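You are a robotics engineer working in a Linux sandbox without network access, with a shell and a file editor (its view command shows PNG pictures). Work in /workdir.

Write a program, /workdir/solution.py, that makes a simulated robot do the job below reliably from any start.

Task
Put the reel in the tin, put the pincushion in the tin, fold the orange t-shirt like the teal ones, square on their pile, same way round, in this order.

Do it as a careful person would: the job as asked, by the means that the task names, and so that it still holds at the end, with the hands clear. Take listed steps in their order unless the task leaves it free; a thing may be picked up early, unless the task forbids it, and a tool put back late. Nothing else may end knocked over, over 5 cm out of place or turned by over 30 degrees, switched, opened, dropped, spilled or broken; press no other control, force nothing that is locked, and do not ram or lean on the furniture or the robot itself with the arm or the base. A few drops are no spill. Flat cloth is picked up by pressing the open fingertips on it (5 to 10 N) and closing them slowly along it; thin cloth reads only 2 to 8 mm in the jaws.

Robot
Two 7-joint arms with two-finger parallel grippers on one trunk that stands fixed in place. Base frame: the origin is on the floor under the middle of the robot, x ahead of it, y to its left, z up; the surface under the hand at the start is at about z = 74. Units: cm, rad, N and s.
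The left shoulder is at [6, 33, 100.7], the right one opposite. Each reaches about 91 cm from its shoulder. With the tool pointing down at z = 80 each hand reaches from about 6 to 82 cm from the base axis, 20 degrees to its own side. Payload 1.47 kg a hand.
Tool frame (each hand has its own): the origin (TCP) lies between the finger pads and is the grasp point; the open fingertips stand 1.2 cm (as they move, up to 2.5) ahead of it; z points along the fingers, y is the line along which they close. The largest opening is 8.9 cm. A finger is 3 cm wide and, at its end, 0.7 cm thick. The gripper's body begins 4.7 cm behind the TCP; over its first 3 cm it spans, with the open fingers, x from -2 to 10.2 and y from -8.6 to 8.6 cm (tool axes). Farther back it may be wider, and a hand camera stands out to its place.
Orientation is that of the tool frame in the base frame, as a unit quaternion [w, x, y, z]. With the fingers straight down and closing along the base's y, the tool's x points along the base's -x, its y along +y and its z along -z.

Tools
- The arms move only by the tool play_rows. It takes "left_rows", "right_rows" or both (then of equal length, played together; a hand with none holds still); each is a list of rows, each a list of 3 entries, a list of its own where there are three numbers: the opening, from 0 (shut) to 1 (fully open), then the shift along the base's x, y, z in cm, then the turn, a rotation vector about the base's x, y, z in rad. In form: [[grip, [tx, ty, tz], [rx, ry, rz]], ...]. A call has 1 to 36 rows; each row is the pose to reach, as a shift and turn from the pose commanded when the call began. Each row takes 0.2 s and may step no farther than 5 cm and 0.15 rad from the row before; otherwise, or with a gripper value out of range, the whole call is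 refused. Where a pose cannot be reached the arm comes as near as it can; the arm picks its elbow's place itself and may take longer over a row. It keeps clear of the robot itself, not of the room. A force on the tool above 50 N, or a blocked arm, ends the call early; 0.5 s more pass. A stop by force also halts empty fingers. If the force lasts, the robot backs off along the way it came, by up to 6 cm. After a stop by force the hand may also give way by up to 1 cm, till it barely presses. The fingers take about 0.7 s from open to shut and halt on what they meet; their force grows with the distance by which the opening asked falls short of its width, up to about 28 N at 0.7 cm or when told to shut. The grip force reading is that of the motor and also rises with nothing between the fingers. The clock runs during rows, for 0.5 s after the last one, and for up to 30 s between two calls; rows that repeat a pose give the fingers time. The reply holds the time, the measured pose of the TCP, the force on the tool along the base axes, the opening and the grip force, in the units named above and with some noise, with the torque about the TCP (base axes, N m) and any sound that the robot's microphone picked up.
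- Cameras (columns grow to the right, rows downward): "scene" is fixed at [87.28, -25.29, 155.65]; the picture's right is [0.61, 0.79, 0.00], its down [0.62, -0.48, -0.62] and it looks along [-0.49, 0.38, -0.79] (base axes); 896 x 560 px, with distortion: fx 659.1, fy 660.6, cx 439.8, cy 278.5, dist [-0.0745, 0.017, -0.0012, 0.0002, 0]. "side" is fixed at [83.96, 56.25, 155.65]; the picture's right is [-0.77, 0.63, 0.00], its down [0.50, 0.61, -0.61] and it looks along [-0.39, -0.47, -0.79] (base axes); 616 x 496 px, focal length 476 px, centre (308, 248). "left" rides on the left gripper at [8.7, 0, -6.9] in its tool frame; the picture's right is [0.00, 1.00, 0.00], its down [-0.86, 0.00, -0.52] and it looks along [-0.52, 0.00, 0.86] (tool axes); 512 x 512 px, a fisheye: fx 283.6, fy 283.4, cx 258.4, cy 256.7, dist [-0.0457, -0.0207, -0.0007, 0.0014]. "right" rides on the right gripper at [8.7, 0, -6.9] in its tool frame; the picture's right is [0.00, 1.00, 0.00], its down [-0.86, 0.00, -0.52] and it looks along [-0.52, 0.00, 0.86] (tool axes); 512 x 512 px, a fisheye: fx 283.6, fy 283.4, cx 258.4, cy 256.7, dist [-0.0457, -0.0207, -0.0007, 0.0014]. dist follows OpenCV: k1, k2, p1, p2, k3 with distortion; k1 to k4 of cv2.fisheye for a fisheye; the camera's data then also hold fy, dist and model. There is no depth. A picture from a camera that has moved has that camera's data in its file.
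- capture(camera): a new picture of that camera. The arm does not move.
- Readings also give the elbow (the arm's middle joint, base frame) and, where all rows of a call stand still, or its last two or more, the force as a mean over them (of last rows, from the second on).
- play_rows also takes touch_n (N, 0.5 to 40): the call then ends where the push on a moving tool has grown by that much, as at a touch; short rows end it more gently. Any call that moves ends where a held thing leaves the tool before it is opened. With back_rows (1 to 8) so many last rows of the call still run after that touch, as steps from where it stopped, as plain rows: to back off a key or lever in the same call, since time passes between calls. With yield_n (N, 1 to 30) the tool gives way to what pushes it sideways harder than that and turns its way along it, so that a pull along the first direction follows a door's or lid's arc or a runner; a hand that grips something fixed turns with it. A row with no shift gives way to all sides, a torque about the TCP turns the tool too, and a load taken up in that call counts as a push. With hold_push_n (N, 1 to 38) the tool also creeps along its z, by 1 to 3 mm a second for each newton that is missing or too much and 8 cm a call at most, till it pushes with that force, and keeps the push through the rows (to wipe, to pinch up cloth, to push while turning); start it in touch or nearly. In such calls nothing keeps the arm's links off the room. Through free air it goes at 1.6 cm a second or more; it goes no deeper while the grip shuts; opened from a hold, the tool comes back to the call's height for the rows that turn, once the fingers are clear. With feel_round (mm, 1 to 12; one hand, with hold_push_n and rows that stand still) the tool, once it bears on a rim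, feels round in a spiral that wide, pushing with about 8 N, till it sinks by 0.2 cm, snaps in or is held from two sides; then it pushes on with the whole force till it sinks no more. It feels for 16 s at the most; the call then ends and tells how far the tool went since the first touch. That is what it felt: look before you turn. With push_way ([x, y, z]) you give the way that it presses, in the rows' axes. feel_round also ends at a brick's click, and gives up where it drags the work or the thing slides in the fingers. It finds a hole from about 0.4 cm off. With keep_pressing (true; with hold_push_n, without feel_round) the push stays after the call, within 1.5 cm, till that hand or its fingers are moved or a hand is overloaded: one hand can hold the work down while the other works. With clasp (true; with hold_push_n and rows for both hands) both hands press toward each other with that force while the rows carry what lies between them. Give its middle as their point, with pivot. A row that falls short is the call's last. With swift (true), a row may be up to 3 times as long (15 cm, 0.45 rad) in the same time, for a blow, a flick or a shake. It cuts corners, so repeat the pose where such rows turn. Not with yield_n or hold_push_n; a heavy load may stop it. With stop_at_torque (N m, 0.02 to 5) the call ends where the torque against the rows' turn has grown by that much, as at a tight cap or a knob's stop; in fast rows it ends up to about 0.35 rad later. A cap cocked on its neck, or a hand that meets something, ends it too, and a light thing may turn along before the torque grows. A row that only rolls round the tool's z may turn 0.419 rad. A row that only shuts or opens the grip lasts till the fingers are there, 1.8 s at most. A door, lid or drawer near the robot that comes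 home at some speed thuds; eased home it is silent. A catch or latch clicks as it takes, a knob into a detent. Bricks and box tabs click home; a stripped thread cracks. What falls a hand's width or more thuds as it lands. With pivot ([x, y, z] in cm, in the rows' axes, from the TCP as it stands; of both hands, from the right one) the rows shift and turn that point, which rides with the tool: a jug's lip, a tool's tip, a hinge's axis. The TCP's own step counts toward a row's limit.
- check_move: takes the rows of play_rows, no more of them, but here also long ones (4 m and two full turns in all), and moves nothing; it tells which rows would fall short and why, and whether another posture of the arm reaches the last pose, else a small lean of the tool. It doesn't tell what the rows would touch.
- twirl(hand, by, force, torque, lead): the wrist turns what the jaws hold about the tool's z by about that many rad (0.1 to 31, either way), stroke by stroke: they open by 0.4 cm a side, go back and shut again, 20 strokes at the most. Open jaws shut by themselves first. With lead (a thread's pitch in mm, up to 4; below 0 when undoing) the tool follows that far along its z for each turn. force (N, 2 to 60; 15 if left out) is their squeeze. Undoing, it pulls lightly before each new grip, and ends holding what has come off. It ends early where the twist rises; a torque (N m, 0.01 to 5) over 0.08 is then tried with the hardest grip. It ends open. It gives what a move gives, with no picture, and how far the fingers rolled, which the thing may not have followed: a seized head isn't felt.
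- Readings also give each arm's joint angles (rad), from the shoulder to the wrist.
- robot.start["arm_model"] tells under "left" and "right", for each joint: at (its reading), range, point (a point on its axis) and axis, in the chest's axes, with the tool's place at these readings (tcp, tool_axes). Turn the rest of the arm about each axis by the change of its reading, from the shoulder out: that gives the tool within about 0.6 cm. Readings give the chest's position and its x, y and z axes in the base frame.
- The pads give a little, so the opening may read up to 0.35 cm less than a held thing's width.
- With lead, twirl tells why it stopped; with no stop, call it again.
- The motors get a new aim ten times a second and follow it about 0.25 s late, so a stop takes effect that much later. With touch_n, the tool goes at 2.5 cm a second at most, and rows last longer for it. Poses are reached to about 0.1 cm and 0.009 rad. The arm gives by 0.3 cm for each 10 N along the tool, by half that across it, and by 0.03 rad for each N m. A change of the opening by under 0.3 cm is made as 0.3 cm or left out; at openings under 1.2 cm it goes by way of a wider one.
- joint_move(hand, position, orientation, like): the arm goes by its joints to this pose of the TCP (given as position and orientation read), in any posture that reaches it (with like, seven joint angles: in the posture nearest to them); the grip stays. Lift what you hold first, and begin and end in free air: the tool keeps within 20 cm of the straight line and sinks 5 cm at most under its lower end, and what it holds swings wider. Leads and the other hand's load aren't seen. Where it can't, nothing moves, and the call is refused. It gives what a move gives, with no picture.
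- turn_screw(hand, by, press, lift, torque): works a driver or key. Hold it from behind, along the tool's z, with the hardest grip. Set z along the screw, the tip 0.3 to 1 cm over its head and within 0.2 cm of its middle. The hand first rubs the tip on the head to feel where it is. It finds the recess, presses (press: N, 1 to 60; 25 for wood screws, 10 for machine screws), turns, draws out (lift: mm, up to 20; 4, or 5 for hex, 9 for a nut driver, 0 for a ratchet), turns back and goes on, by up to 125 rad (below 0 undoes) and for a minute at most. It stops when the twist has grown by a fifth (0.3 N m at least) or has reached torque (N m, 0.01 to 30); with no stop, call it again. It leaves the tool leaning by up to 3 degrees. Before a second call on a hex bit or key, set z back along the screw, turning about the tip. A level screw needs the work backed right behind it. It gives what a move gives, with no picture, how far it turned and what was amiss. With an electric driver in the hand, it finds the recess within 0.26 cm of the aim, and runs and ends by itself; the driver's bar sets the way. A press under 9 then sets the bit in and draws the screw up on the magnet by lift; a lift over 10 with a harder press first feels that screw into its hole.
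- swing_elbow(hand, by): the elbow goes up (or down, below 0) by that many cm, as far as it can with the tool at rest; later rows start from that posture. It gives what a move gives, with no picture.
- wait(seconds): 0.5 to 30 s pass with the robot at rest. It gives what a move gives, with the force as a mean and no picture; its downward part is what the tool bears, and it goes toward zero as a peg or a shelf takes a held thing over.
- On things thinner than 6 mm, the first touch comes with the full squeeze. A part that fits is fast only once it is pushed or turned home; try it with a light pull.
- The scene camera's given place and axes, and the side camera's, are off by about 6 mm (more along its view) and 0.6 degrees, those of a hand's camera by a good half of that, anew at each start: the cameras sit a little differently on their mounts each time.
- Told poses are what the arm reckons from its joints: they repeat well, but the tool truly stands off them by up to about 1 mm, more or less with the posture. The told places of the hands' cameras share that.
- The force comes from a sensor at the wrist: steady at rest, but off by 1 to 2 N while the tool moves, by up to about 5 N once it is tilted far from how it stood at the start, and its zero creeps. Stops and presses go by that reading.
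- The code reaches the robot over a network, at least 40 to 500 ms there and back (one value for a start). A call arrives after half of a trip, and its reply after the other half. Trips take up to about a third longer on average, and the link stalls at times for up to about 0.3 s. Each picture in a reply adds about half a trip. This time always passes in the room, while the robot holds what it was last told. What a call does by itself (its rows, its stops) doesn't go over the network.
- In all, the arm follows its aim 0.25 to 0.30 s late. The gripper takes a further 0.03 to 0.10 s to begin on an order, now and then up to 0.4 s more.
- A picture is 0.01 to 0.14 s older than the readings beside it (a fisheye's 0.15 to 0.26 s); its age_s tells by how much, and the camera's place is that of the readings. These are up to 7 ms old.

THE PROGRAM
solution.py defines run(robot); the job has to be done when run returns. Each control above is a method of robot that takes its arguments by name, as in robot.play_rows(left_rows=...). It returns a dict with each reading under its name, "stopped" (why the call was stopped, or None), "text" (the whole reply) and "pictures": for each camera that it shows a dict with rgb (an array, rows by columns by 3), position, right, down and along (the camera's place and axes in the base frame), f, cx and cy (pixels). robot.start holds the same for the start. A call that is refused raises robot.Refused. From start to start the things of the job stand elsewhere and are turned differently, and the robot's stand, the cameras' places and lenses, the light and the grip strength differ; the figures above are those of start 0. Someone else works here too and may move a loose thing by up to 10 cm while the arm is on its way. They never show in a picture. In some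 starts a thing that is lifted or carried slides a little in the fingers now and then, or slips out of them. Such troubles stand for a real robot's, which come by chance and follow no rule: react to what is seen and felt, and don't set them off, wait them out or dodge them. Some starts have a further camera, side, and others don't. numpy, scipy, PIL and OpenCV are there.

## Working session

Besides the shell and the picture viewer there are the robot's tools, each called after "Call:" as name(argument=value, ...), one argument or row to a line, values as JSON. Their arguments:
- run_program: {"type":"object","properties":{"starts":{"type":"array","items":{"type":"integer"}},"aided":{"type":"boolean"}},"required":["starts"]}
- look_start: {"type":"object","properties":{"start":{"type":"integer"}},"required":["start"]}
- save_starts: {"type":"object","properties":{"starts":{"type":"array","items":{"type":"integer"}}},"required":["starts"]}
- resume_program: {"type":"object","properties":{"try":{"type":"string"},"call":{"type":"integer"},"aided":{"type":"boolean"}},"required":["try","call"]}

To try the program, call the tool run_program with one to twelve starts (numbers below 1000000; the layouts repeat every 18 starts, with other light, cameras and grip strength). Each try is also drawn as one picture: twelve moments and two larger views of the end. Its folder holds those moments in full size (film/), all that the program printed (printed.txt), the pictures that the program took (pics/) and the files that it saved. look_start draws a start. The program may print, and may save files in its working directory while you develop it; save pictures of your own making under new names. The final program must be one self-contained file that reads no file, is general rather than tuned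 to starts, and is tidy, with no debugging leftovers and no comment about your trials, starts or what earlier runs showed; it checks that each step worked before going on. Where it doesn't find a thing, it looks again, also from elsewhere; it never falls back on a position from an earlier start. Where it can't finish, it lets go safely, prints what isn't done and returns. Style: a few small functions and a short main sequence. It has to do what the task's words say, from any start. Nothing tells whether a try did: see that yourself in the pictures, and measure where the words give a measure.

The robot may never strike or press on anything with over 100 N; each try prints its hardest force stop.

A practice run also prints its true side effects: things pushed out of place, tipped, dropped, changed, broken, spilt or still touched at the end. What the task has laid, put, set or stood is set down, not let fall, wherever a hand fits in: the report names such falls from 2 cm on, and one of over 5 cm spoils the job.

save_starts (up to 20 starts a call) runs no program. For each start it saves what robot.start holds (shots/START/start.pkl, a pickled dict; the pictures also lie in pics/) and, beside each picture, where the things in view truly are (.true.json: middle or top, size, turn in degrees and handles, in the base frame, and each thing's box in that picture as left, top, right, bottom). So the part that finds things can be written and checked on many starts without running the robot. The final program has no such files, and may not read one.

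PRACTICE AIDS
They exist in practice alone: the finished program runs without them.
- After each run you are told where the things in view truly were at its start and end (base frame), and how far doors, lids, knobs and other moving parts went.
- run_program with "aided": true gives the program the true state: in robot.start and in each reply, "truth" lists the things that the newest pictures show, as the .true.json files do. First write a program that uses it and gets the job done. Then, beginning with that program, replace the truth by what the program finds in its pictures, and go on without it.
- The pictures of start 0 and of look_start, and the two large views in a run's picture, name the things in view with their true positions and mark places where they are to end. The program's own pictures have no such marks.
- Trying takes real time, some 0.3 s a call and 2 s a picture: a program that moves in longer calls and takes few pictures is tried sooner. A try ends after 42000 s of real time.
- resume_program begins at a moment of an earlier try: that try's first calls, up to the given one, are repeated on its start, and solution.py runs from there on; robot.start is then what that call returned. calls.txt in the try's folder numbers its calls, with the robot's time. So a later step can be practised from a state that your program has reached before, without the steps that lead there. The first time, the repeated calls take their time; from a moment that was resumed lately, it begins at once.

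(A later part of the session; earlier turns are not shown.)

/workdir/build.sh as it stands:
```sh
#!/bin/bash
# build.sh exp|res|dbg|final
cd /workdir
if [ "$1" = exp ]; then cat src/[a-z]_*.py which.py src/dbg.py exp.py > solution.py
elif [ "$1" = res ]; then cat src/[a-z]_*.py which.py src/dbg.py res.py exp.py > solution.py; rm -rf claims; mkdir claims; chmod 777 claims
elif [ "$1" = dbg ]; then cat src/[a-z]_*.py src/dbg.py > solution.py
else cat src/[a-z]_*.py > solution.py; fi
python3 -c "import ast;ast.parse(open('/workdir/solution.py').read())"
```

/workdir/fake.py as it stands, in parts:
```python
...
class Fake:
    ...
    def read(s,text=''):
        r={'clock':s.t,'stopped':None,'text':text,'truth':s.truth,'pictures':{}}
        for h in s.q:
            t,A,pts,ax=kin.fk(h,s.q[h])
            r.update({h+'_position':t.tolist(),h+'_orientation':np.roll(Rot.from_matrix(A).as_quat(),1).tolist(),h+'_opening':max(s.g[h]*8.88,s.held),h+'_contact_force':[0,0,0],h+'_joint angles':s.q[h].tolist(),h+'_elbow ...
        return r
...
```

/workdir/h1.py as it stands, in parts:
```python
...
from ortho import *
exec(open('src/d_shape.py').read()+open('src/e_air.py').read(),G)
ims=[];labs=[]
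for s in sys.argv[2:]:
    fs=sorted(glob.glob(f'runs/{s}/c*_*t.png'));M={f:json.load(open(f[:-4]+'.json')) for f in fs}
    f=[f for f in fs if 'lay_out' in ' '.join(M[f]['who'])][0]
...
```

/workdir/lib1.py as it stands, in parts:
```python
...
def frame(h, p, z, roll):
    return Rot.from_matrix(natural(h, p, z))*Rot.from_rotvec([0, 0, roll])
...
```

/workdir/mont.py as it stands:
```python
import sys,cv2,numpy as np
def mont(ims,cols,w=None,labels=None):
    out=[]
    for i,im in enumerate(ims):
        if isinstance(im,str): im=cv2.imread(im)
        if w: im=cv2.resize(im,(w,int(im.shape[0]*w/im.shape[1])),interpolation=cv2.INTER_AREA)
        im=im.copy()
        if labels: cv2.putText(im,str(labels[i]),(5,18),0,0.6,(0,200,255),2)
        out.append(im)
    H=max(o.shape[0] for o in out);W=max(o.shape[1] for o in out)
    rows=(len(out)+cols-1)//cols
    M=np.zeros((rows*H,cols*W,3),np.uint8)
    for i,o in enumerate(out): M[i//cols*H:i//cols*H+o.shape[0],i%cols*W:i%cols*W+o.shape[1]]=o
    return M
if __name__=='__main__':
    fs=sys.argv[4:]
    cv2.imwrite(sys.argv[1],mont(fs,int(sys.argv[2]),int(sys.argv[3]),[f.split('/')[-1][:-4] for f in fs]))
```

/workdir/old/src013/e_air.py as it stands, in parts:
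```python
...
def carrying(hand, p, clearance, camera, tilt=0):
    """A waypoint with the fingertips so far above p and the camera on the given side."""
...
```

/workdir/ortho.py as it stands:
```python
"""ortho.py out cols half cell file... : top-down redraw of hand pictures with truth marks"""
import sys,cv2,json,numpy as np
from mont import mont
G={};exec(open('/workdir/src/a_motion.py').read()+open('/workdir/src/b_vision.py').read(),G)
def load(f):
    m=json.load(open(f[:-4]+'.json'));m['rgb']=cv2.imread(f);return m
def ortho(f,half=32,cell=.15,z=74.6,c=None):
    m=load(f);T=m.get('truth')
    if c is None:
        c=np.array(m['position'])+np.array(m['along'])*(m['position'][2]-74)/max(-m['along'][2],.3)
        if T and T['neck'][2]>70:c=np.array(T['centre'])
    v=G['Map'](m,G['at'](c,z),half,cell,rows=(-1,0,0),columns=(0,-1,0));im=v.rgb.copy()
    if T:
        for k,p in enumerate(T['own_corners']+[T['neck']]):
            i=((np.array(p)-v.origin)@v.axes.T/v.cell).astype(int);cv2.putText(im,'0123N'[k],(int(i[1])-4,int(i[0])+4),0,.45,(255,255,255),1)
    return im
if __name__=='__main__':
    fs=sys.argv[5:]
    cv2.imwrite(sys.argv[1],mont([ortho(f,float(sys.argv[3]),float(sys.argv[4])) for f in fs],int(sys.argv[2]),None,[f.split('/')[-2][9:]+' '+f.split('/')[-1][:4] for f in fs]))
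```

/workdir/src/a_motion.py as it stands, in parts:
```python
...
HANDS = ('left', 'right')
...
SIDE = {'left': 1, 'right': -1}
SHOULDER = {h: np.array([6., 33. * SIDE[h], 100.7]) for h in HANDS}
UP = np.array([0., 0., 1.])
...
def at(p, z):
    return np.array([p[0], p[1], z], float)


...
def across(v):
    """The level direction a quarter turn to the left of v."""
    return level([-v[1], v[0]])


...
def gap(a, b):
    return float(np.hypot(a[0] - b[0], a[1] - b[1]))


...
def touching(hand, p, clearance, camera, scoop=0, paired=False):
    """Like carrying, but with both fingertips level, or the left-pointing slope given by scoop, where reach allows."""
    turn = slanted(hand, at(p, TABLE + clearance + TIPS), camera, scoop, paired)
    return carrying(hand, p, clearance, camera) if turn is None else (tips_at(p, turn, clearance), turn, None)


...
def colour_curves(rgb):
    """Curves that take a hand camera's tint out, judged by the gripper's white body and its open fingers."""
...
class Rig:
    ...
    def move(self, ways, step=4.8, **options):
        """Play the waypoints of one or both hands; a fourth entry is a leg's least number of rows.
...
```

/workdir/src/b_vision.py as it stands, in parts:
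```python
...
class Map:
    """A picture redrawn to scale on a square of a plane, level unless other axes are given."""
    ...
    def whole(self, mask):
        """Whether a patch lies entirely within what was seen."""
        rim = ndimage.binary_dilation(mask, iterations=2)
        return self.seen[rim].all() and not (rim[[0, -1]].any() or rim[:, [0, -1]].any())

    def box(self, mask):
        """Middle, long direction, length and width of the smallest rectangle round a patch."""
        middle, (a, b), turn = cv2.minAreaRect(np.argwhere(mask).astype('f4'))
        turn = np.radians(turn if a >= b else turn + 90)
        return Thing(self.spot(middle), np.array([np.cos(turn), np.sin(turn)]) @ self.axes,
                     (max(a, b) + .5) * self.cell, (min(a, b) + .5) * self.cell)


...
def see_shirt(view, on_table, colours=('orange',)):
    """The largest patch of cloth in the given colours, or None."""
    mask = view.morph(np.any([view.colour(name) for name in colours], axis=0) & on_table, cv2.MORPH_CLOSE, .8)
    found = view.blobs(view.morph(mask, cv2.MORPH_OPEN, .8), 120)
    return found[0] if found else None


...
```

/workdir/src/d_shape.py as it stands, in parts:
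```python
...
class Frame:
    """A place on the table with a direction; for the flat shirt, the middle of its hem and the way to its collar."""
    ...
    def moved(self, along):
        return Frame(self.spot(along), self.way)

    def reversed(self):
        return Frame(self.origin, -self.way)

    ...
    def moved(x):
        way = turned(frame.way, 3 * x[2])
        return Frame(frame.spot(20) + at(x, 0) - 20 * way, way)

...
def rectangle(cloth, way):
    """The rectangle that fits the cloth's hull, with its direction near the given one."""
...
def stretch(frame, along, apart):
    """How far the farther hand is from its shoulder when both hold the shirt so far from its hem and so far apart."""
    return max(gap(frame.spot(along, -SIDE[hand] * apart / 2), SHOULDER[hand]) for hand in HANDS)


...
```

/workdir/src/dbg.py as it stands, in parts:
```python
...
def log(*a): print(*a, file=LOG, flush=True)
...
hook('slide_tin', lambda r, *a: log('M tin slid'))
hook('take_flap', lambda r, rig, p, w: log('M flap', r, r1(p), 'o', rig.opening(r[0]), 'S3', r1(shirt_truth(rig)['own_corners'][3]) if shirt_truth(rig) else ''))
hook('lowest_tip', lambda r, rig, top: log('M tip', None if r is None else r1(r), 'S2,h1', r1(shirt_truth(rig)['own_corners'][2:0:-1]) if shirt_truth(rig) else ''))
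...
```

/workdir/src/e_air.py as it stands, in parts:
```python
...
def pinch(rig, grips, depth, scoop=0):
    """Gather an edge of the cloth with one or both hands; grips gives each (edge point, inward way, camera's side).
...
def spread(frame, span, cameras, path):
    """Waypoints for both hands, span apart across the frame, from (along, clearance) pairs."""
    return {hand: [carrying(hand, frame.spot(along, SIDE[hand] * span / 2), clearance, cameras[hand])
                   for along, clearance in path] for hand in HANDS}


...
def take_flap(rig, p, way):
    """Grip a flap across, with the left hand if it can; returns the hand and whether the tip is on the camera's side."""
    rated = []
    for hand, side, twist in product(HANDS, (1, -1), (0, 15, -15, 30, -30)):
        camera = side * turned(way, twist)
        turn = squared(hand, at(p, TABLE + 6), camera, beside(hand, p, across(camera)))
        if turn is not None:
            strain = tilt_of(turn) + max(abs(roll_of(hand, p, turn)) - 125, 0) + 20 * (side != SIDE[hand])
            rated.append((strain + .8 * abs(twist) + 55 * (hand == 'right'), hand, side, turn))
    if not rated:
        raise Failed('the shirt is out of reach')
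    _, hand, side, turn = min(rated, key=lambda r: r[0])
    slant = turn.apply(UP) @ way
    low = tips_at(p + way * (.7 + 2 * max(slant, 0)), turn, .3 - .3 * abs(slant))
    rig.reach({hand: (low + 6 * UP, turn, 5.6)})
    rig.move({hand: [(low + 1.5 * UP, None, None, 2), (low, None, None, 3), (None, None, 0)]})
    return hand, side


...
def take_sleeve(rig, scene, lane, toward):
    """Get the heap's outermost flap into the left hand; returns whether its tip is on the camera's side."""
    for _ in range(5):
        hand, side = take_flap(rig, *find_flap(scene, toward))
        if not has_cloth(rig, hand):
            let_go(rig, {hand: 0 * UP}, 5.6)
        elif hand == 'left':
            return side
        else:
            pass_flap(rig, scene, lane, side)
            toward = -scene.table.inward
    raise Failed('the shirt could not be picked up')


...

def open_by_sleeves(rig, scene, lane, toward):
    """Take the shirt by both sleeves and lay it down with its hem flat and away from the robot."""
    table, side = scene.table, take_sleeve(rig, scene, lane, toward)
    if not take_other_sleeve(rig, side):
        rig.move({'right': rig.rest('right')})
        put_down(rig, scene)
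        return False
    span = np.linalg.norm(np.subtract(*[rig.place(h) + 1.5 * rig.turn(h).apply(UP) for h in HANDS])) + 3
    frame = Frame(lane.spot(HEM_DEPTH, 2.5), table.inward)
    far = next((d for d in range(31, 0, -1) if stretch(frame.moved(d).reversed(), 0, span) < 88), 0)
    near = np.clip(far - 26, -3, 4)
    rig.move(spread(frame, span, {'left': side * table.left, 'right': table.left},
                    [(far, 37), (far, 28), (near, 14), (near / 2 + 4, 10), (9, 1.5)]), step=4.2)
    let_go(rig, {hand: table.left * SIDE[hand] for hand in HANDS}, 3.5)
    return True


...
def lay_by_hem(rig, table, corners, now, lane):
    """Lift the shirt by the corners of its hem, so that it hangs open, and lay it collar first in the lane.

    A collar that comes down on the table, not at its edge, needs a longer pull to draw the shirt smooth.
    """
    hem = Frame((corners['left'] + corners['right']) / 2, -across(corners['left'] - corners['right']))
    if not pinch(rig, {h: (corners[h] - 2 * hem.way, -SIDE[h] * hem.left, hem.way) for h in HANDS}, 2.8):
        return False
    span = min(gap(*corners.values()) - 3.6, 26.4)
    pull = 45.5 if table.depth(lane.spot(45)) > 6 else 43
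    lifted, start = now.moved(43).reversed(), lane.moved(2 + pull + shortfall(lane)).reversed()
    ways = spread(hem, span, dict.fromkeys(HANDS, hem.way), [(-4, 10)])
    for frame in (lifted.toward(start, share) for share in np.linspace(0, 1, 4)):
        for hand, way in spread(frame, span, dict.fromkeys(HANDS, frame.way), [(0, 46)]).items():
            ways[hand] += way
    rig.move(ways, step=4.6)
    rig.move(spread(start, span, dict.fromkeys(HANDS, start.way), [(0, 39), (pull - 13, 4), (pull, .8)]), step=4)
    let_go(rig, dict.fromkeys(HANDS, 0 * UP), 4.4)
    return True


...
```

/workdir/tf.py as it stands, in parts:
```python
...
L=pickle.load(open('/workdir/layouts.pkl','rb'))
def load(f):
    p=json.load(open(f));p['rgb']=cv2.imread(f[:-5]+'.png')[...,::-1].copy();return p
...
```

View /workdir/view/a.png

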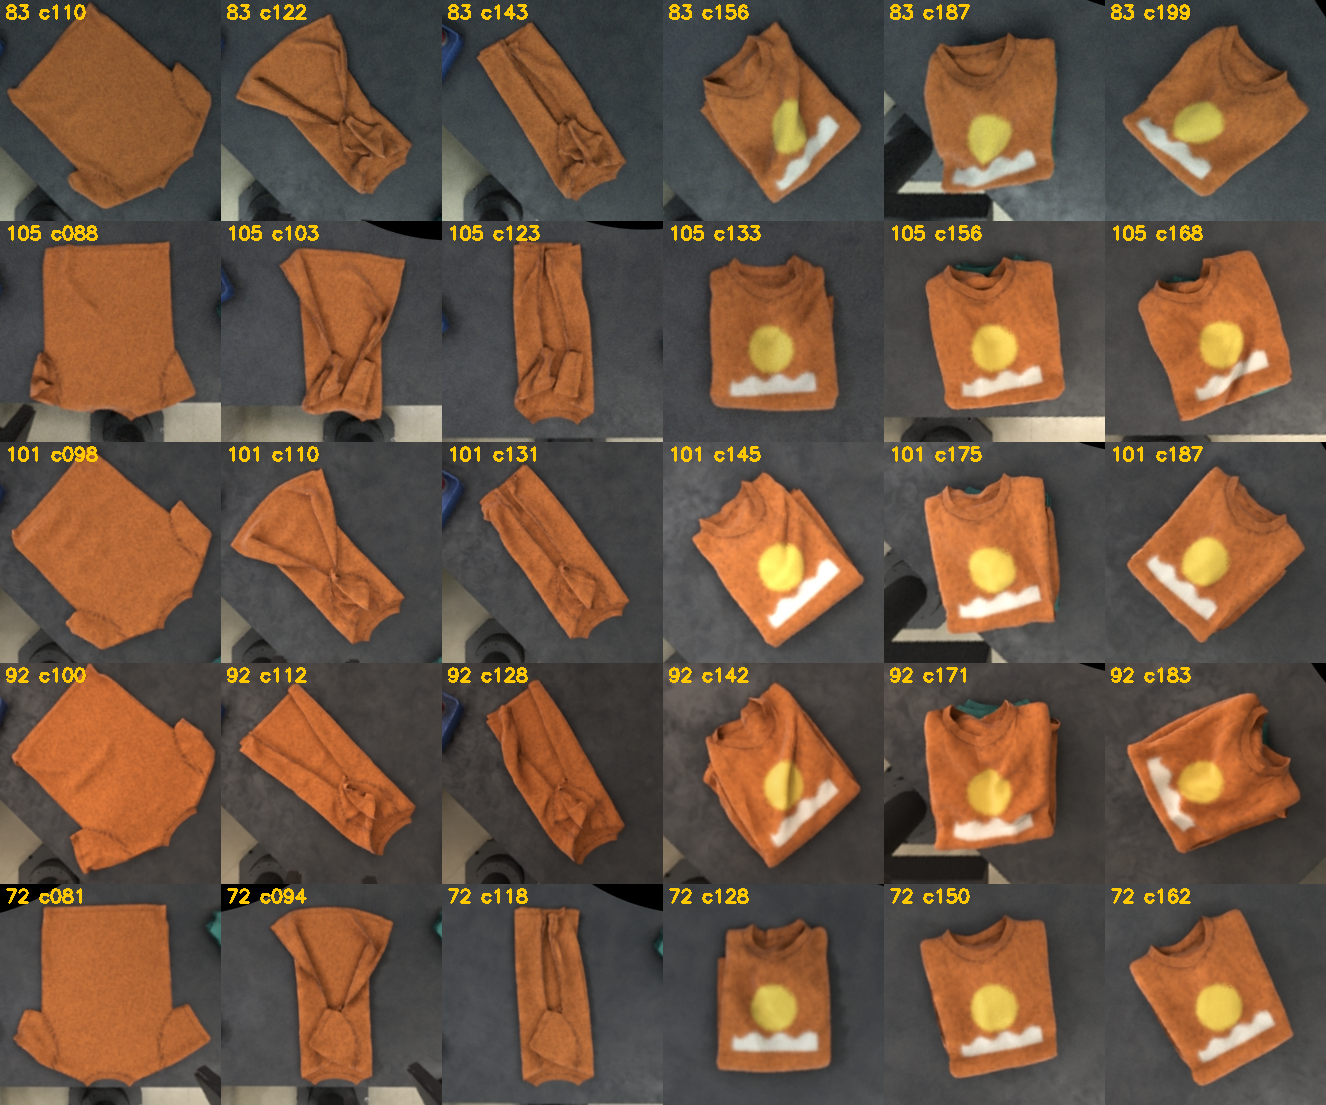

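```bash
cd /workdir && cat > col.py <<'E'
"""col.py run starts: collar offset from the last top view (dark collar seam fit)"""
from tf import *
def last(run,s):
    d=f'runs/{run}_start{s}';o=L[int(s)%18];best=None
    fs=sorted(glob.glob(d+'/pics/*_left.json')+glob.glob(d+'/pics/*_right.json'),key=lambda f:int(f.split('/')[-1].split('_')[0]))
    fs=[f for f in fs if 'true' not in f]
    for f in fs[::-1]:
        p=load(f);p['jaws']=8.88;h=f[:-5].split('_')[-1];f0=[x for x in fs if h in x][0]
        p['rgb']=cv2.LUT(p['rgb'],colour_curves(load(f0)['rgb']))
        v=Map(p,at(o['pile'][0],79.3),24,.15);m=see_shirt(v,v.seen,('orange','teal'))
        if m is None or not v.whole(m): continue
        b=rectangle(v.points[m],o['pile'][1])
        if gap(b.middle,p['position'])<22 or best is None: best=(f,p,b)
        if gap(b.middle,p['position'])<22: break
    return best
ims=[];labs=[]
for rs in sys.argv[2:]:
    run,s=rs.split(':');f,p,b=last(run,s)
    v=Map(p,at(b.middle,79.3),14,.14,rows=-b.way,columns=-across(b.way));im=v.rgb[...,::-1].copy()
    cv2.rectangle(im,(100-67,100-82),(100+67,100+82),(255,255,255),1);cv2.line(im,(100,10),(100,70),(255,255,255),1)
    ims.append(im);labs.append(f'{s} L{int(s)%18}')
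cv2.imwrite(sys.argv[1],mont(ims,6,None,labs))
E
python3 col.py view/a.png $(for s in 78 81 84 86 88 89 80 87 82 74 77 79; do echo 023:$s; done) $(for s in 54 55 56 57 58 59 61 64 65 67 69; do echo 019:$s; done)
```

```text
(no output)
```

View /workdir/view/a.png

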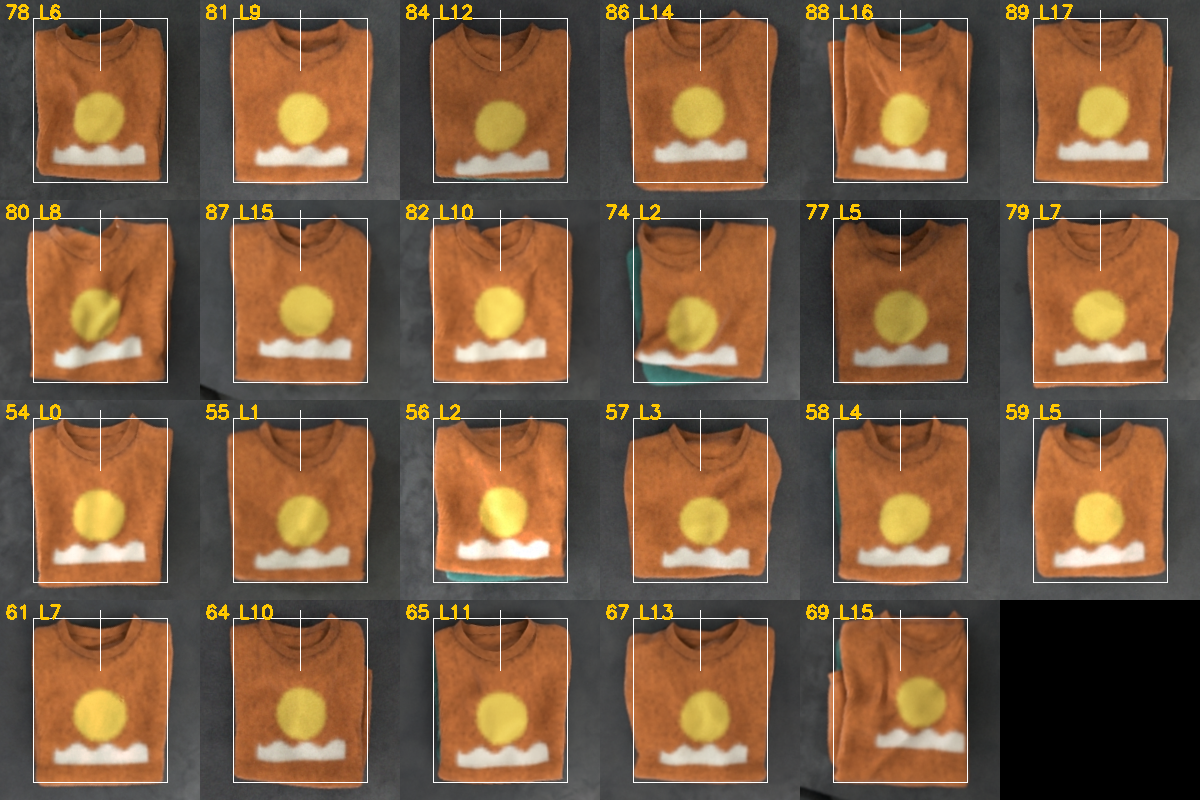

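```bash
cd /workdir && cat > h2.py <<'E'
from tf import *
import re
for rs in sys.argv[1:]:
    s=int(rs.split('start')[1]);o=L[s%18];inw=o['inward'];left=across(inw);dep=lambda p:np.array(p)@inw-o['near']
    T=open(f'runs/{rs}/log.txt').read().split('\n')
    P=lambda l:{h:np.array([float(x),float(y),float(z)]) for h,x,y,z in re.findall(r'([LR])\[([-\d.]+),([-\d.]+),([-\d.]+)\]',l)}
    a=P([l for l in T if l.startswith('#') and "['open_by_sleeves" in l][0])
    g=P([l for l in T if 'pinch' in l and 'lay_by_hem' in l][2])
    first=[l for l in T if l.startswith('M lanes')][0];s0=float(re.search(r'\(s([-\d.]+)',first).group(1))
    fr=Frame(inw*o['near']+left*(s0-2.5),inw);span=gap(a['L'],a['R'])
    far=next((d for d in range(31,0,-1) if stretch(fr.moved(d).reversed(),0,span)<88),0)
    print(rs,'L',s%18,'span %.0f far %d'%(span,far),'sleeves',[(round(p@left,1),round(dep(p),1)) for p in a.values()],'pinch',[(round(p@left,1),round(dep(p),1)) for p in g.values()],'r %.1f'%gap(g['L'],SHOULDER['left']),'Lsh',round(SHOULDER['left']@left),round(dep(SHOULDER['left'])),'Rsh',round(SHOULDER['right']@left),round(dep(SHOULDER['right'])))
E
python3 h2.py 024_start76 024_start94 019_start58 018_start40 024_start92 024_start110 023_start74 024_start83 024_start101 019_start65 024_start98 024_start105 024_start106 024_start75 024_start72 024_start85 2>&1 | sed 's/np.float64//g'
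```

```text
024_start76 L 4 span 46 far 17 sleeves [((28.5), (6.6)), ((-17.4), (6.9))] pinch [((20.0), (12.5)), ((-4.7), (15.8))] r 83.0 Lsh 28 -70 Rsh -20 -25
024_start94 L 4 span 44 far 17 sleeves [((26.9), (8.6)), ((-17.2), (9.6))] pinch [((23.8), (13.0)), ((-1.1), (20.6))] r 83.2 Lsh 28 -70 Rsh -20 -25
019_start58 L 4 span 45 far 17 sleeves [((27.6), (7.5)), ((-17.1), (8.6))] pinch [((22.4), (12.5)), ((-3.5), (19.1))] r 82.8 Lsh 28 -70 Rsh -20 -25
018_start40 L 4 span 44 far 17 sleeves [((27.1), (8.2)), ((-16.5), (9.2))] pinch [((20.0), (12.6)), ((-4.5), (17.6))] r 83.1 Lsh 28 -70 Rsh -20 -25
024_start92 L 2 span 42 far 23 sleeves [((26.1), (8.4)), ((-15.7), (8.2))] pinch [((21.4), (15.0)), ((-4.6), (17.3))] r 80.2 Lsh 29 -65 Rsh -21 -21
024_start110 L 2 span 44 far 23 sleeves [((28.3), (9.0)), ((-16.0), (8.7))] pinch [((20.5), (14.7)), ((-3.0), (17.9))] r 80.0 Lsh 29 -65 Rsh -21 -21
023_start74 L 2 span 44 far 23 sleeves [((28.1), (9.4)), ((-16.2), (8.5))] pinch [((22.3), (15.6)), ((-4.2), (18.9))] r 80.7 Lsh 29 -65 Rsh -21 -21
024_start83 L 11 span 43 far 24 sleeves [((24.9), (9.6)), ((-18.3), (9.0))] pinch [((18.3), (15.8)), ((-8.1), (17.3))] r 80.3 Lsh 29 -64 Rsh -21 -20
024_start101 L 11 span 43 far 24 sleeves [((25.5), (9.8)), ((-17.9), (9.7))] pinch [((19.1), (15.4)), ((-6.5), (18.8))] r 79.8 Lsh 29 -64 Rsh -21 -20
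019_start65 L 11 span 45 far 24 sleeves [((25.7), (10.1)), ((-18.9), (9.5))] pinch [((19.4), (16.4)), ((-6.6), (19.4))] r 80.8 Lsh 29 -64 Rsh -21 -20
024_start98 L 8 span 40 far 31 sleeves [((30.4), (10.1)), ((-9.9), (9.3))] pinch [((29.3), (19.5)), ((4.4), (23.5))] r 59.8 Lsh 33 -40 Rsh -33 -41
024_start105 L 15 span 42 far 31 sleeves [((28.9), (8.9)), ((-12.6), (9.1))] pinch [((27.0), (21.5)), ((1.4), (25.5))] r 62.5 Lsh 33 -41 Rsh -33 -41
024_start106 L 16 span 43 far 31 sleeves [((14.2), (8.4)), ((-28.9), (8.8))] pinch [((10.6), (21.5)), ((-14.4), (24.7))] r 61.9 Lsh 33 -36 Rsh -33 -36
024_start75 L 3 span 42 far 31 sleeves [((28.0), (9.3)), ((-14.4), (8.9))] pinch [((22.9), (22.4)), ((-2.9), (23.6))] r 58.4 Lsh 33 -35 Rsh -33 -36
024_start72 L 0 span 41 far 31 sleeves [((17.2), (9.0)), ((-23.5), (8.9))] pinch [((13.8), (22.2)), ((-11.8), (25.7))] r 60.7 Lsh 33 -35 Rsh -33 -36
024_start85 L 13 span 41 far 31 sleeves [((27.5), (9.0)), ((-13.2), (9.0))] pinch [((23.0), (22.7)), ((-2.7), (25.3))] r 59.0 Lsh 33 -35 Rsh -33 -36
```

```bash
cd /workdir && cat > h3.py <<'E'
"""h3.py out run_start...: first lay | flat | strip"""
import sys,glob,json,cv2,re
from ortho import *
ims=[];labs=[]
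for s in sys.argv[2:]:
    fs=sorted(glob.glob(f'runs/{s}/c*_*t.png'));M={f:json.load(open(f[:-4]+'.json')) for f in fs}
    w=lambda p:[f for f in fs if re.search(p,' '.join(M[f]['who']))]
    for f in w('lay_out')[:2]:
        m=load(f);m['rgb']=m['rgb'][...,::-1].copy();v=G['Map'](m,G['at'](m['position'],74.4),55,.3);k=G['see_shirt'](v,v.seen)
        ims.append(ortho(f,32,32/110,74.4,v.box(k).middle));labs.append(s.replace('_start',' ')+' L%d'%(int(s.split('start')[1])%18))
cv2.imwrite(sys.argv[1],mont(ims,6,None,labs))
E
python3 h3.py view/a.png 024_start98 024_start105 023_start80 023_start87 019_start69 018_start44 024_start106 024_start75 024_start72 024_start85 023_start88 023_start78; for r in 024_start98 024_start105 023_start80 023_start87 019_start69 018_start44 024_start106 024_start75 024_start72 024_start85 023_start88 023_start78; do echo $r $(grep -E '^M (lanes|flap)' runs/$r/log.txt | tail -2 | cut -c3-75); done
```

```text
024_start98 lanes t124 (s13.7 d46.0 a180) (s13.7 d46.0 a180) 7.0 flap ('left', 1) [87.5,18.0,75.0] o 0.52 S3
024_start105 lanes t94 (s10.1 d46.0 a-180) (s10.1 d46.0 a-180) 5.5 flap ('left', 1) [82.7,-1.4,75.0] o 0.45 S3
023_start80 flap ('left', 1) [87.7,17.9,75.0] o 5.6 S3 flap ('left', 1) [87.6,18.0,75.0] o 0.48 S3
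023_start87 lanes t101 (s9.4 d46.0 a-180) (s9.4 d46.0 a-180) 5.0 flap ('left', 1) [82.3,-0.4,75.0] o 0.67 S3
019_start69 lanes t92 (s10.0 d46.0 a180) (s10.0 d46.0 a180) 5.0 flap ('left', 1) [82.9,-1.2,75.0] o 0.44 S3 [81.7,-0.5,74.1]
018_start44 lanes t120 (s1.3 d46.0 a180) (s1.3 d46.0 a180) 3.0 flap ('left', 1) [88.4,17.8,75.0] o 0.41 S3 [87.5,18.5,74.1]
024_start106 flap ('right', -1) [79.4,-23.0,75.0] o 0.64 S3 flap ('left', 1) [50.3,-4.5,75.0] o 0.61 S3
024_start75 lanes t113 (s9.8 d46.0 a-180) (s9.8 d46.0 a-180) 0.0 flap ('left', 1) [74.7,13.0,75.0] o 0.53 S3
024_start72 lanes t78 (s-0.7 d46.0 a-180) (s-0.7 d46.0 a-180) 0.0 flap ('left', 1) [70.1,-15.5,75.0] o 0.45 S3
024_start85 lanes t96 (s9.6 d46.0 a-180) (s9.6 d46.0 a-180) 0.0 flap ('left', 1) [77.2,10.0,75.0] o 0.47 S3
023_start88 flap ('right', -1) [79.0,-23.3,75.0] o 0.64 S3 flap ('left', 1) [48.9,-5.7,75.0] o 0.48 S3
023_start78 lanes t78 (s-4.5 d46.0 a180) (s-4.5 d46.0 a180) 0.0 flap ('left', 1) [73.8,-17.0,75.0] o 0.53 S3
```

View /workdir/view/a.png

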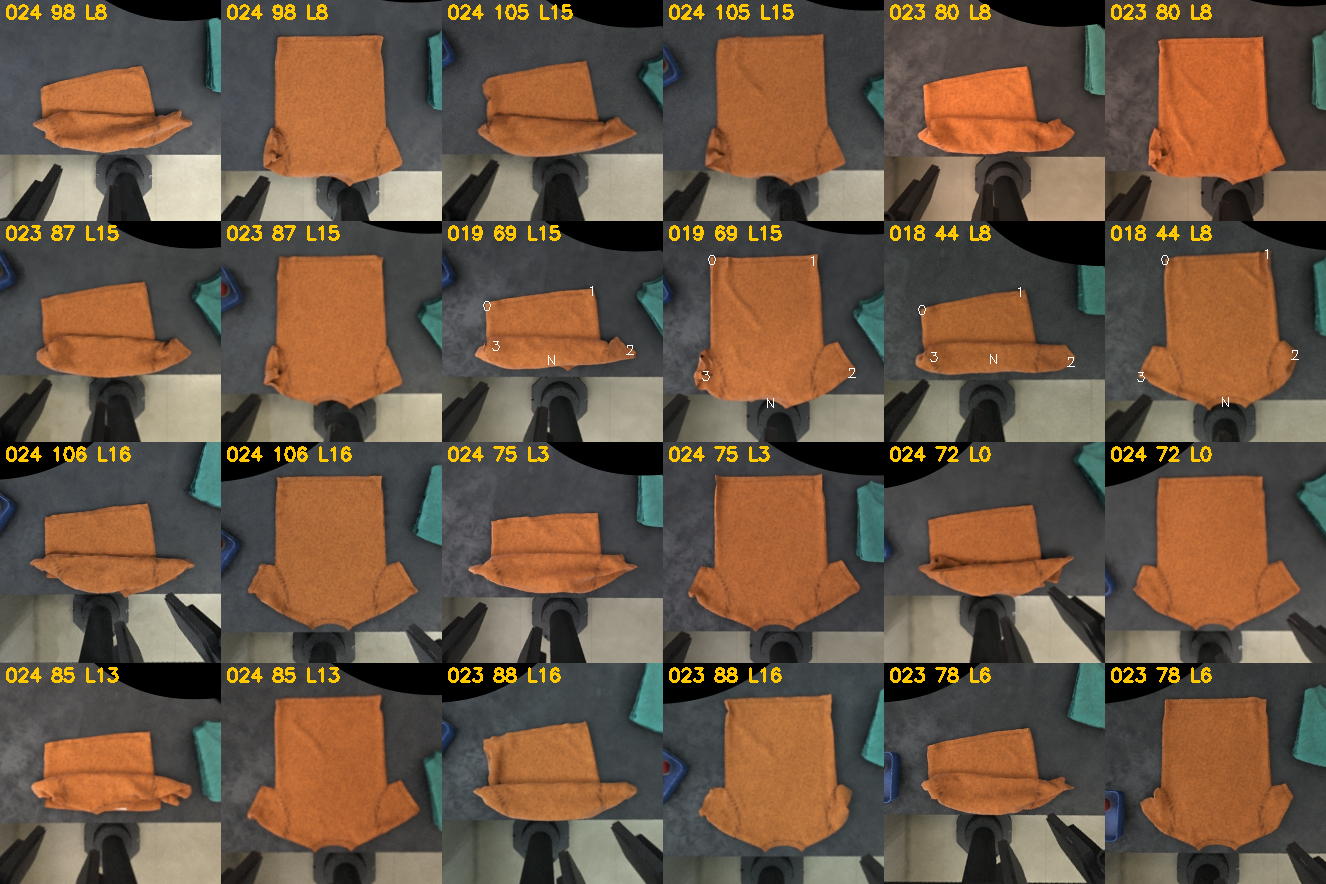

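```bash
cd /workdir && grep -h '^M tip' runs/019_start*/log.txt | cut -c1-100; cat > v76.py <<'E'
import sys,cv2
from ortho import *
fs=['76/c109_right','76/c114_right','76/c130_right','76/c137_right','76/c154_right','76/c171_right','76/c184_right','94/c108_right','94/c121_right','94/c136_right','94/c181_right','94/c207_right']
ims=[ortho('runs/024_start'+f+'.png',40,40/110,74.5,np.array([58,-38,74.])) for f in fs]
a=mont(ims,6,None,fs)
ims=[cv2.resize(cv2.imread('runs/024_start'+f+'.png'),(220,220)) for f in ['76/c082_right','76/c084_right','76/c121_right','76/c123_right','76/c142_right','76/c144_right','94/c082_right','94/c084_right','94/c128_right','94/c130_right','94/c170_right','94/c172_right']]
cv2.imwrite('view/a.png',np.vstack([a,mont(ims,6,None,['']*12)]))
E
python3 v76.py
```

```text
M tip [53.7,9.0,90.1] S2,h1 [[53.3,10.2,90.5],[63.3,8.0,90.2]]
M tip [59.9,9.9,88.6] S2,h1 [[59.5,9.9,88.7],[69.0,15.8,89.9]]
M tip [60.4,8.8,87.0] S2,h1 [[59.7,9.0,87.6],[69.3,15.3,87.8]]
M tip [62.6,8.8,87.9] S2,h1 [[62.0,8.7,88.6],[68.0,17.3,89.2]]
M tip [55.8,9.8,86.5] S2,h1 [[55.6,11.2,86.6],[69.1,13.5,86.5]]
M tip [53.6,11.2,91.1] S2,h1 [[52.9,12.0,91.8],[59.4,6.3,91.8]]
M tip [62.1,8.3,88.7] S2,h1 [[62.1,8.5,88.9],[68.0,16.9,89.4]]
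M tip [57.2,12.4,89.9] S2,h1 [[57.0,12.5,89.8],[63.5,8.0,88.9]]
M tip [55.3,6.9,87.4] S2,h1 [[55.2,7.7,87.8],[68.5,12.9,86.6]]
M tip [57.1,8.0,90.7] S2,h1 [[56.8,8.1,90.3],[66.3,10.4,89.9]]
M tip [53.5,9.7,91.0] S2,h1 [[54.4,11.4,90.4],[63.3,6.5,91.7]]Traceback (most recent call last):
  File "/workdir/v76.py", line 7, in <module>
    cv2.imwrite('view/a.png',np.vstack([a,mont(ims,6,None,['']*12)]))
                             ~~~~~~~~~^^^^^^^^^^^^^^^^^^^^^^^^^^^^^^
    return _nx.concatenate(arrs, 0, dtype=dtype, casting=casting)
           ~~~~~~~~~~~~~~~^^^^^^^^^^^^^^^^^^^^^^^^^^^^^^^^^^^^^^^
ValueError: all the input array dimensions except for the concatenation axis must match exactly, but along dimension 1, the array at index 0 has size 1326 and the array at index 1 has size 1320
```

View /workdir/view/a.png

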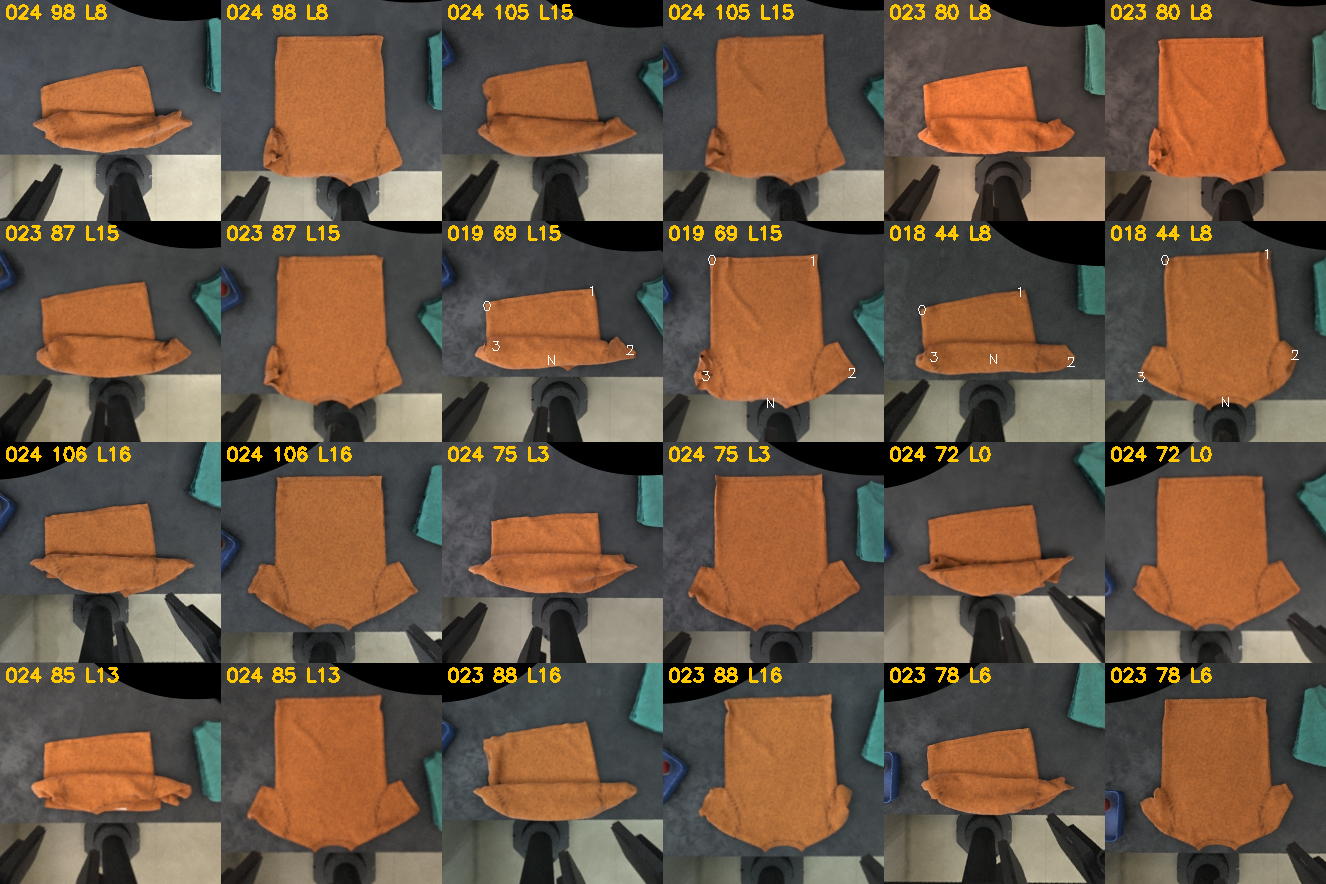

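```bash
cd /workdir && sed -i 's/(220,220))/(221,221))/' v76.py && python3 v76.py && echo ok
```

```text
ok
```

View /workdir/view/a.png

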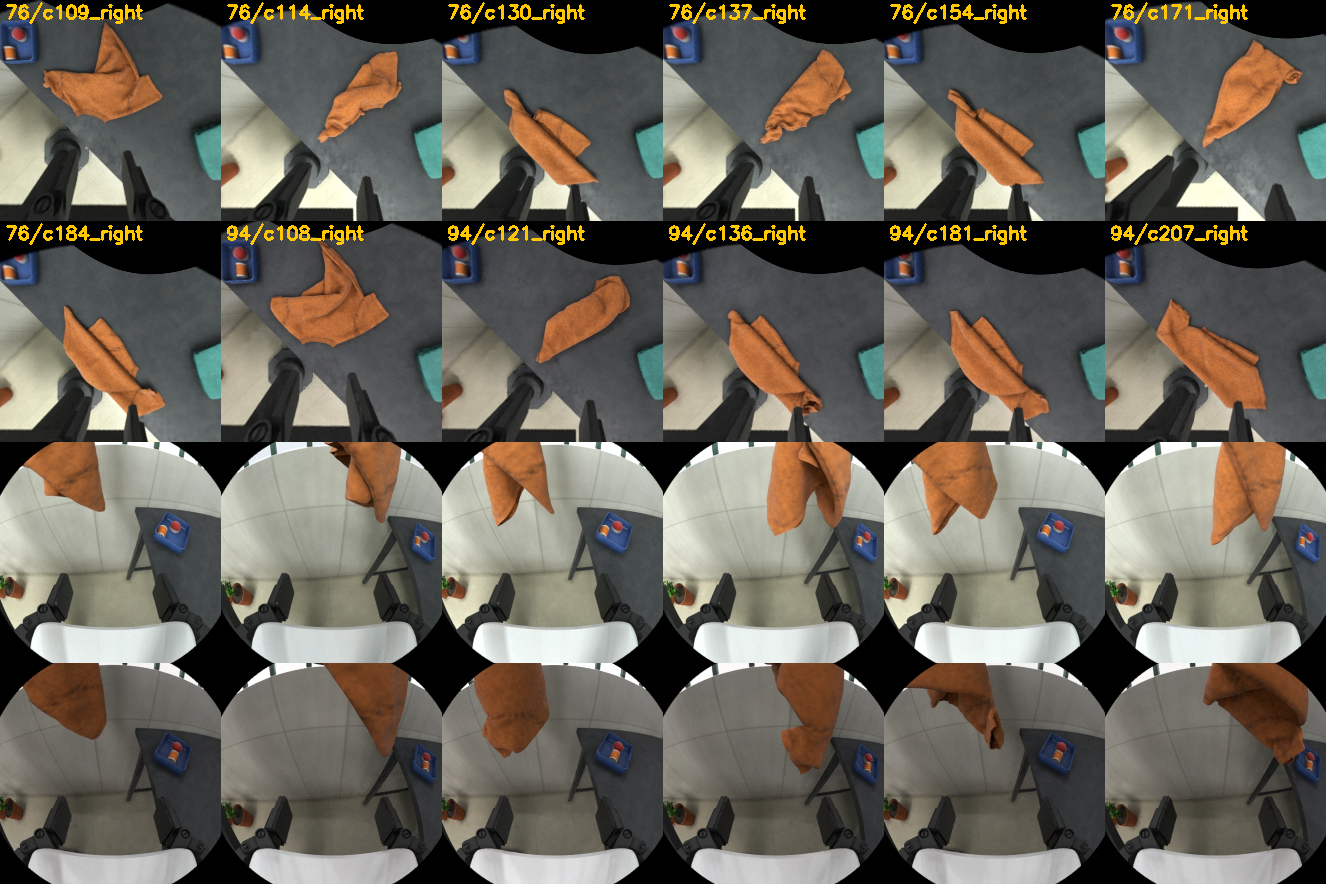

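```bash
cd /workdir && for r in 017 018 019 023 024; do grep -h '^M hem' runs/${r}_start*/log.txt | awk '{printf "%s ",$4}'; echo; done
cp -r src old/src025pre
python3 - <<'E'
p='src/e_air.py';s=open(p).read()
def rep(a,b):
    global s
    assert s.count(a)==1,a
    s=s.replace(a,b)
rep('''    """Grip a flap across, with the left hand if it can; returns the hand and whether the tip is on the camera's side."""
''','''    """Grip a flap across, with the left hand if it can.

    Returns the hand, whether the tip is on the camera's side (1) or not (-1), and how far the fingers slant along the flap.
    """
''')
rep('''(None, None, 0)]})
    return hand, side
''','''(None, None, 0)]})
    return hand, side, slant
''')
rep('''left hand; returns whether its tip is on the camera's side."""
    for _ in range(5):
        hand, side = take_flap(''','''left hand; returns the side and the slant of that grip."""
    for _ in range(5):
        hand, side, slant = take_flap(''')
rep('''            return side
        else:''','''            return side, slant
        else:''')
rep('''def open_by_sleeves(rig, scene, lane, toward):''','''def sleeve_down(hand, frame, span, camera, slant):
    """The waypoint at which a hand leaves its sleeve, slanted as it took it if that was steep, so that the cuff lies straight.

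    A stretched arm will lean over the sleeve to reach the hem, so it leaves the sleeve nearer to the table's edge.
    """
    side = SIDE[hand] * span / 2
    spot = frame.spot(np.interp(gap(frame.spot(9, side), SHOULDER[hand]), (68, 79), (9, 5.5)), side)
    if slant > .68:
        return touching(hand, spot, 1, camera + slant * (camera @ frame.left) * UP)
    return carrying(hand, spot, 1.5, camera)


def open_by_sleeves(rig, scene, lane, toward):''')
rep('''    table, side = scene.table, take_sleeve(rig, scene, lane, toward)
''','''    table, (side, slant) = scene.table, take_sleeve(rig, scene, lane, toward)
''')
rep('''    rig.move(spread(frame, span, {'left': side * table.left, 'right': table.left},
                    [(far, 37), (far, 28), (near, 14), (near / 2 + 4, 10), (9, 1.5)]), step=4.2)
''','''    cameras, slants = {'left': side * table.left, 'right': table.left}, {'left': slant, 'right': 0}
    ways = spread(frame, span, cameras, [(far, 37), (far, 28), (near, 14), (near / 2 + 4, 10)])
    rig.move({h: ways[h] + [sleeve_down(h, frame, span, cameras[h], slants[h])] for h in HANDS}, step=4.2)
''')
rep('''    if not pinch(rig, {h: (corners[h] - 2 * hem.way, -SIDE[h] * hem.left, hem.way) for h in HANDS}, 2.8):
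''','''    insets = {h: np.interp(gap(corners[h], SHOULDER[h]), (74, 86), (2, 1.2)) for h in HANDS}
    if not pinch(rig, {h: (corners[h] - insets[h] * hem.way, -SIDE[h] * hem.left, hem.way) for h in HANDS}, 2.8):
''')
open(p,'w').write(s)
E
sed -i "s/log('M flap', r, r1(p)/log('M flap', r[:2], '%.2f' % r[2], r1(p)/" src/dbg.py
./build.sh dbg; for l in 0 1 2 3 4 5 6 7 8 9 10 11 12 13 14 15 16 17; do (D=$l V=1 python3 dry.py $l > /tmp/dry_$l.txt 2>&1 &) ; done; sleep 100; for l in 0 1 2 3 4 5 6 7 8 9 10 11 12 13 14 15 16 17; do echo L$l $(grep -E 'M flap' /tmp/dry_$l.txt | tail -1 | cut -c12-50) $(grep -E '^  t |Error|Not done' /tmp/dry_$l.txt); grep -E 'open_by|lay_by' /tmp/dry_$l.txt | cut -c1-170; done
```

```text
31.3 30.9 30.9 31.0 31.8 31.0 30.2 31.3 31.4 31.2 31.5 30.9 
31.7 29.9 31.8 31.6 31.5 32.2 31.3 30.9 31.5 31.4 30.6 31.4 
31.2 31.6 31.4 31.9 31.3 31.5 30.8 31.6 31.6 31.7 32.1 
31.9 31.1 30.7 31.6 31.1 30.6 31.2 31.4 31.1 31.1 31.0 31.1 
31.1 31.3 30.8 29.1 31.2 31.3 30.1 35.0 None None None None 31.8 31.3 31.5 30.7 34.6 None None None None 30.9 
L0 ('left', 1) 0.44 [68.9,-14.9,75.0] o 0 t 194
L1 ('left', 1) 0.00 [64.1,-2.3,75.0] o 0. t 190
L2 ('left', -1) -0.21 [45.7,-30.3,74.0] o t 249
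L3 ('left', 1) 0.03 [73.7,13.4,75.0] o 0. t 218
L4 ('left', -1) -0.41 [48.4,-34.3,74.0] o t 249
L5 ('left', 1) 0.50 [83.9,8.4,75.0] o 0.3 t 216
L6 ('left', 1) 0.69 [73.1,-16.7,75.0] o 0 t 212
L7 ('left', 1) 0.00 [68.6,1.9,75.0] o 0.3 t 208
L8 ('left', 1) 0.56 [86.8,18.0,75.0] o 0. t 218
L9 ('left', 1) 0.00 [49.3,-6.2,74.0] o 0. t 215
L10 ('left', 1) 0.24 [79.6,15.7,75.0] o 0. t 212
L11 ('left', -1) -0.17 [44.1,-30.6,74.0] o t 250
L12 ('left', 1) 0.47 [76.7,-6.3,75.0] o 0. t 206
L13 ('left', 1) 0.21 [76.2,10.6,75.0] o 0. t 167
L14 ('left', 1) 0.03 [74.4,14.3,75.0] o 0. t 221
L15 ('left', 1) 0.72 [81.5,-0.5,75.0] o 0. t 214
L16 ('left', 1) 0.00 [49.3,-4.3,74.0] o 0. t 216
L17 ('left', 1) 0.34 [74.9,-2.4,75.0] o 0. t 217
```

```bash
cd /workdir && cat > h4.py <<'E'
"""h4.py out run_start...: left sleeve close up in first lay | flat"""
import sys,glob,json,cv2,re
from ortho import *
ims=[];labs=[]
for s in sys.argv[2:]:
    fs=sorted(glob.glob(f'runs/{s}/c*_*t.png'));M={f:json.load(open(f[:-4]+'.json')) for f in fs}
    w=lambda p:[f for f in fs if re.search(p,' '.join(M[f]['who']))]
    for f in w('lay_out')[:2]:
        m=load(f);m['rgb']=m['rgb'][...,::-1].copy();v=G['Map'](m,G['at'](m['position'],74.4),55,.3);k=G['see_shirt'](v,v.seen)
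        P=v.points[k];c=P[P[:,1].argmax()]-[0,4,0]
        im=ortho(f,10,10/110,74.8,c);ims.append(cv2.convertScaleAbs(im,alpha=1.25));labs.append(s.replace('_start',' ')+' L%d'%(int(s.split('start')[1])%18))
cv2.imwrite(sys.argv[1],mont(ims,6,None,labs))
E
python3 h4.py view/a.png 024_start98 024_start105 023_start80 023_start87 019_start69 018_start44 023_start78 023_start77 023_start84 024_start72 024_start85 024_start106
```

```text
(no output)
```

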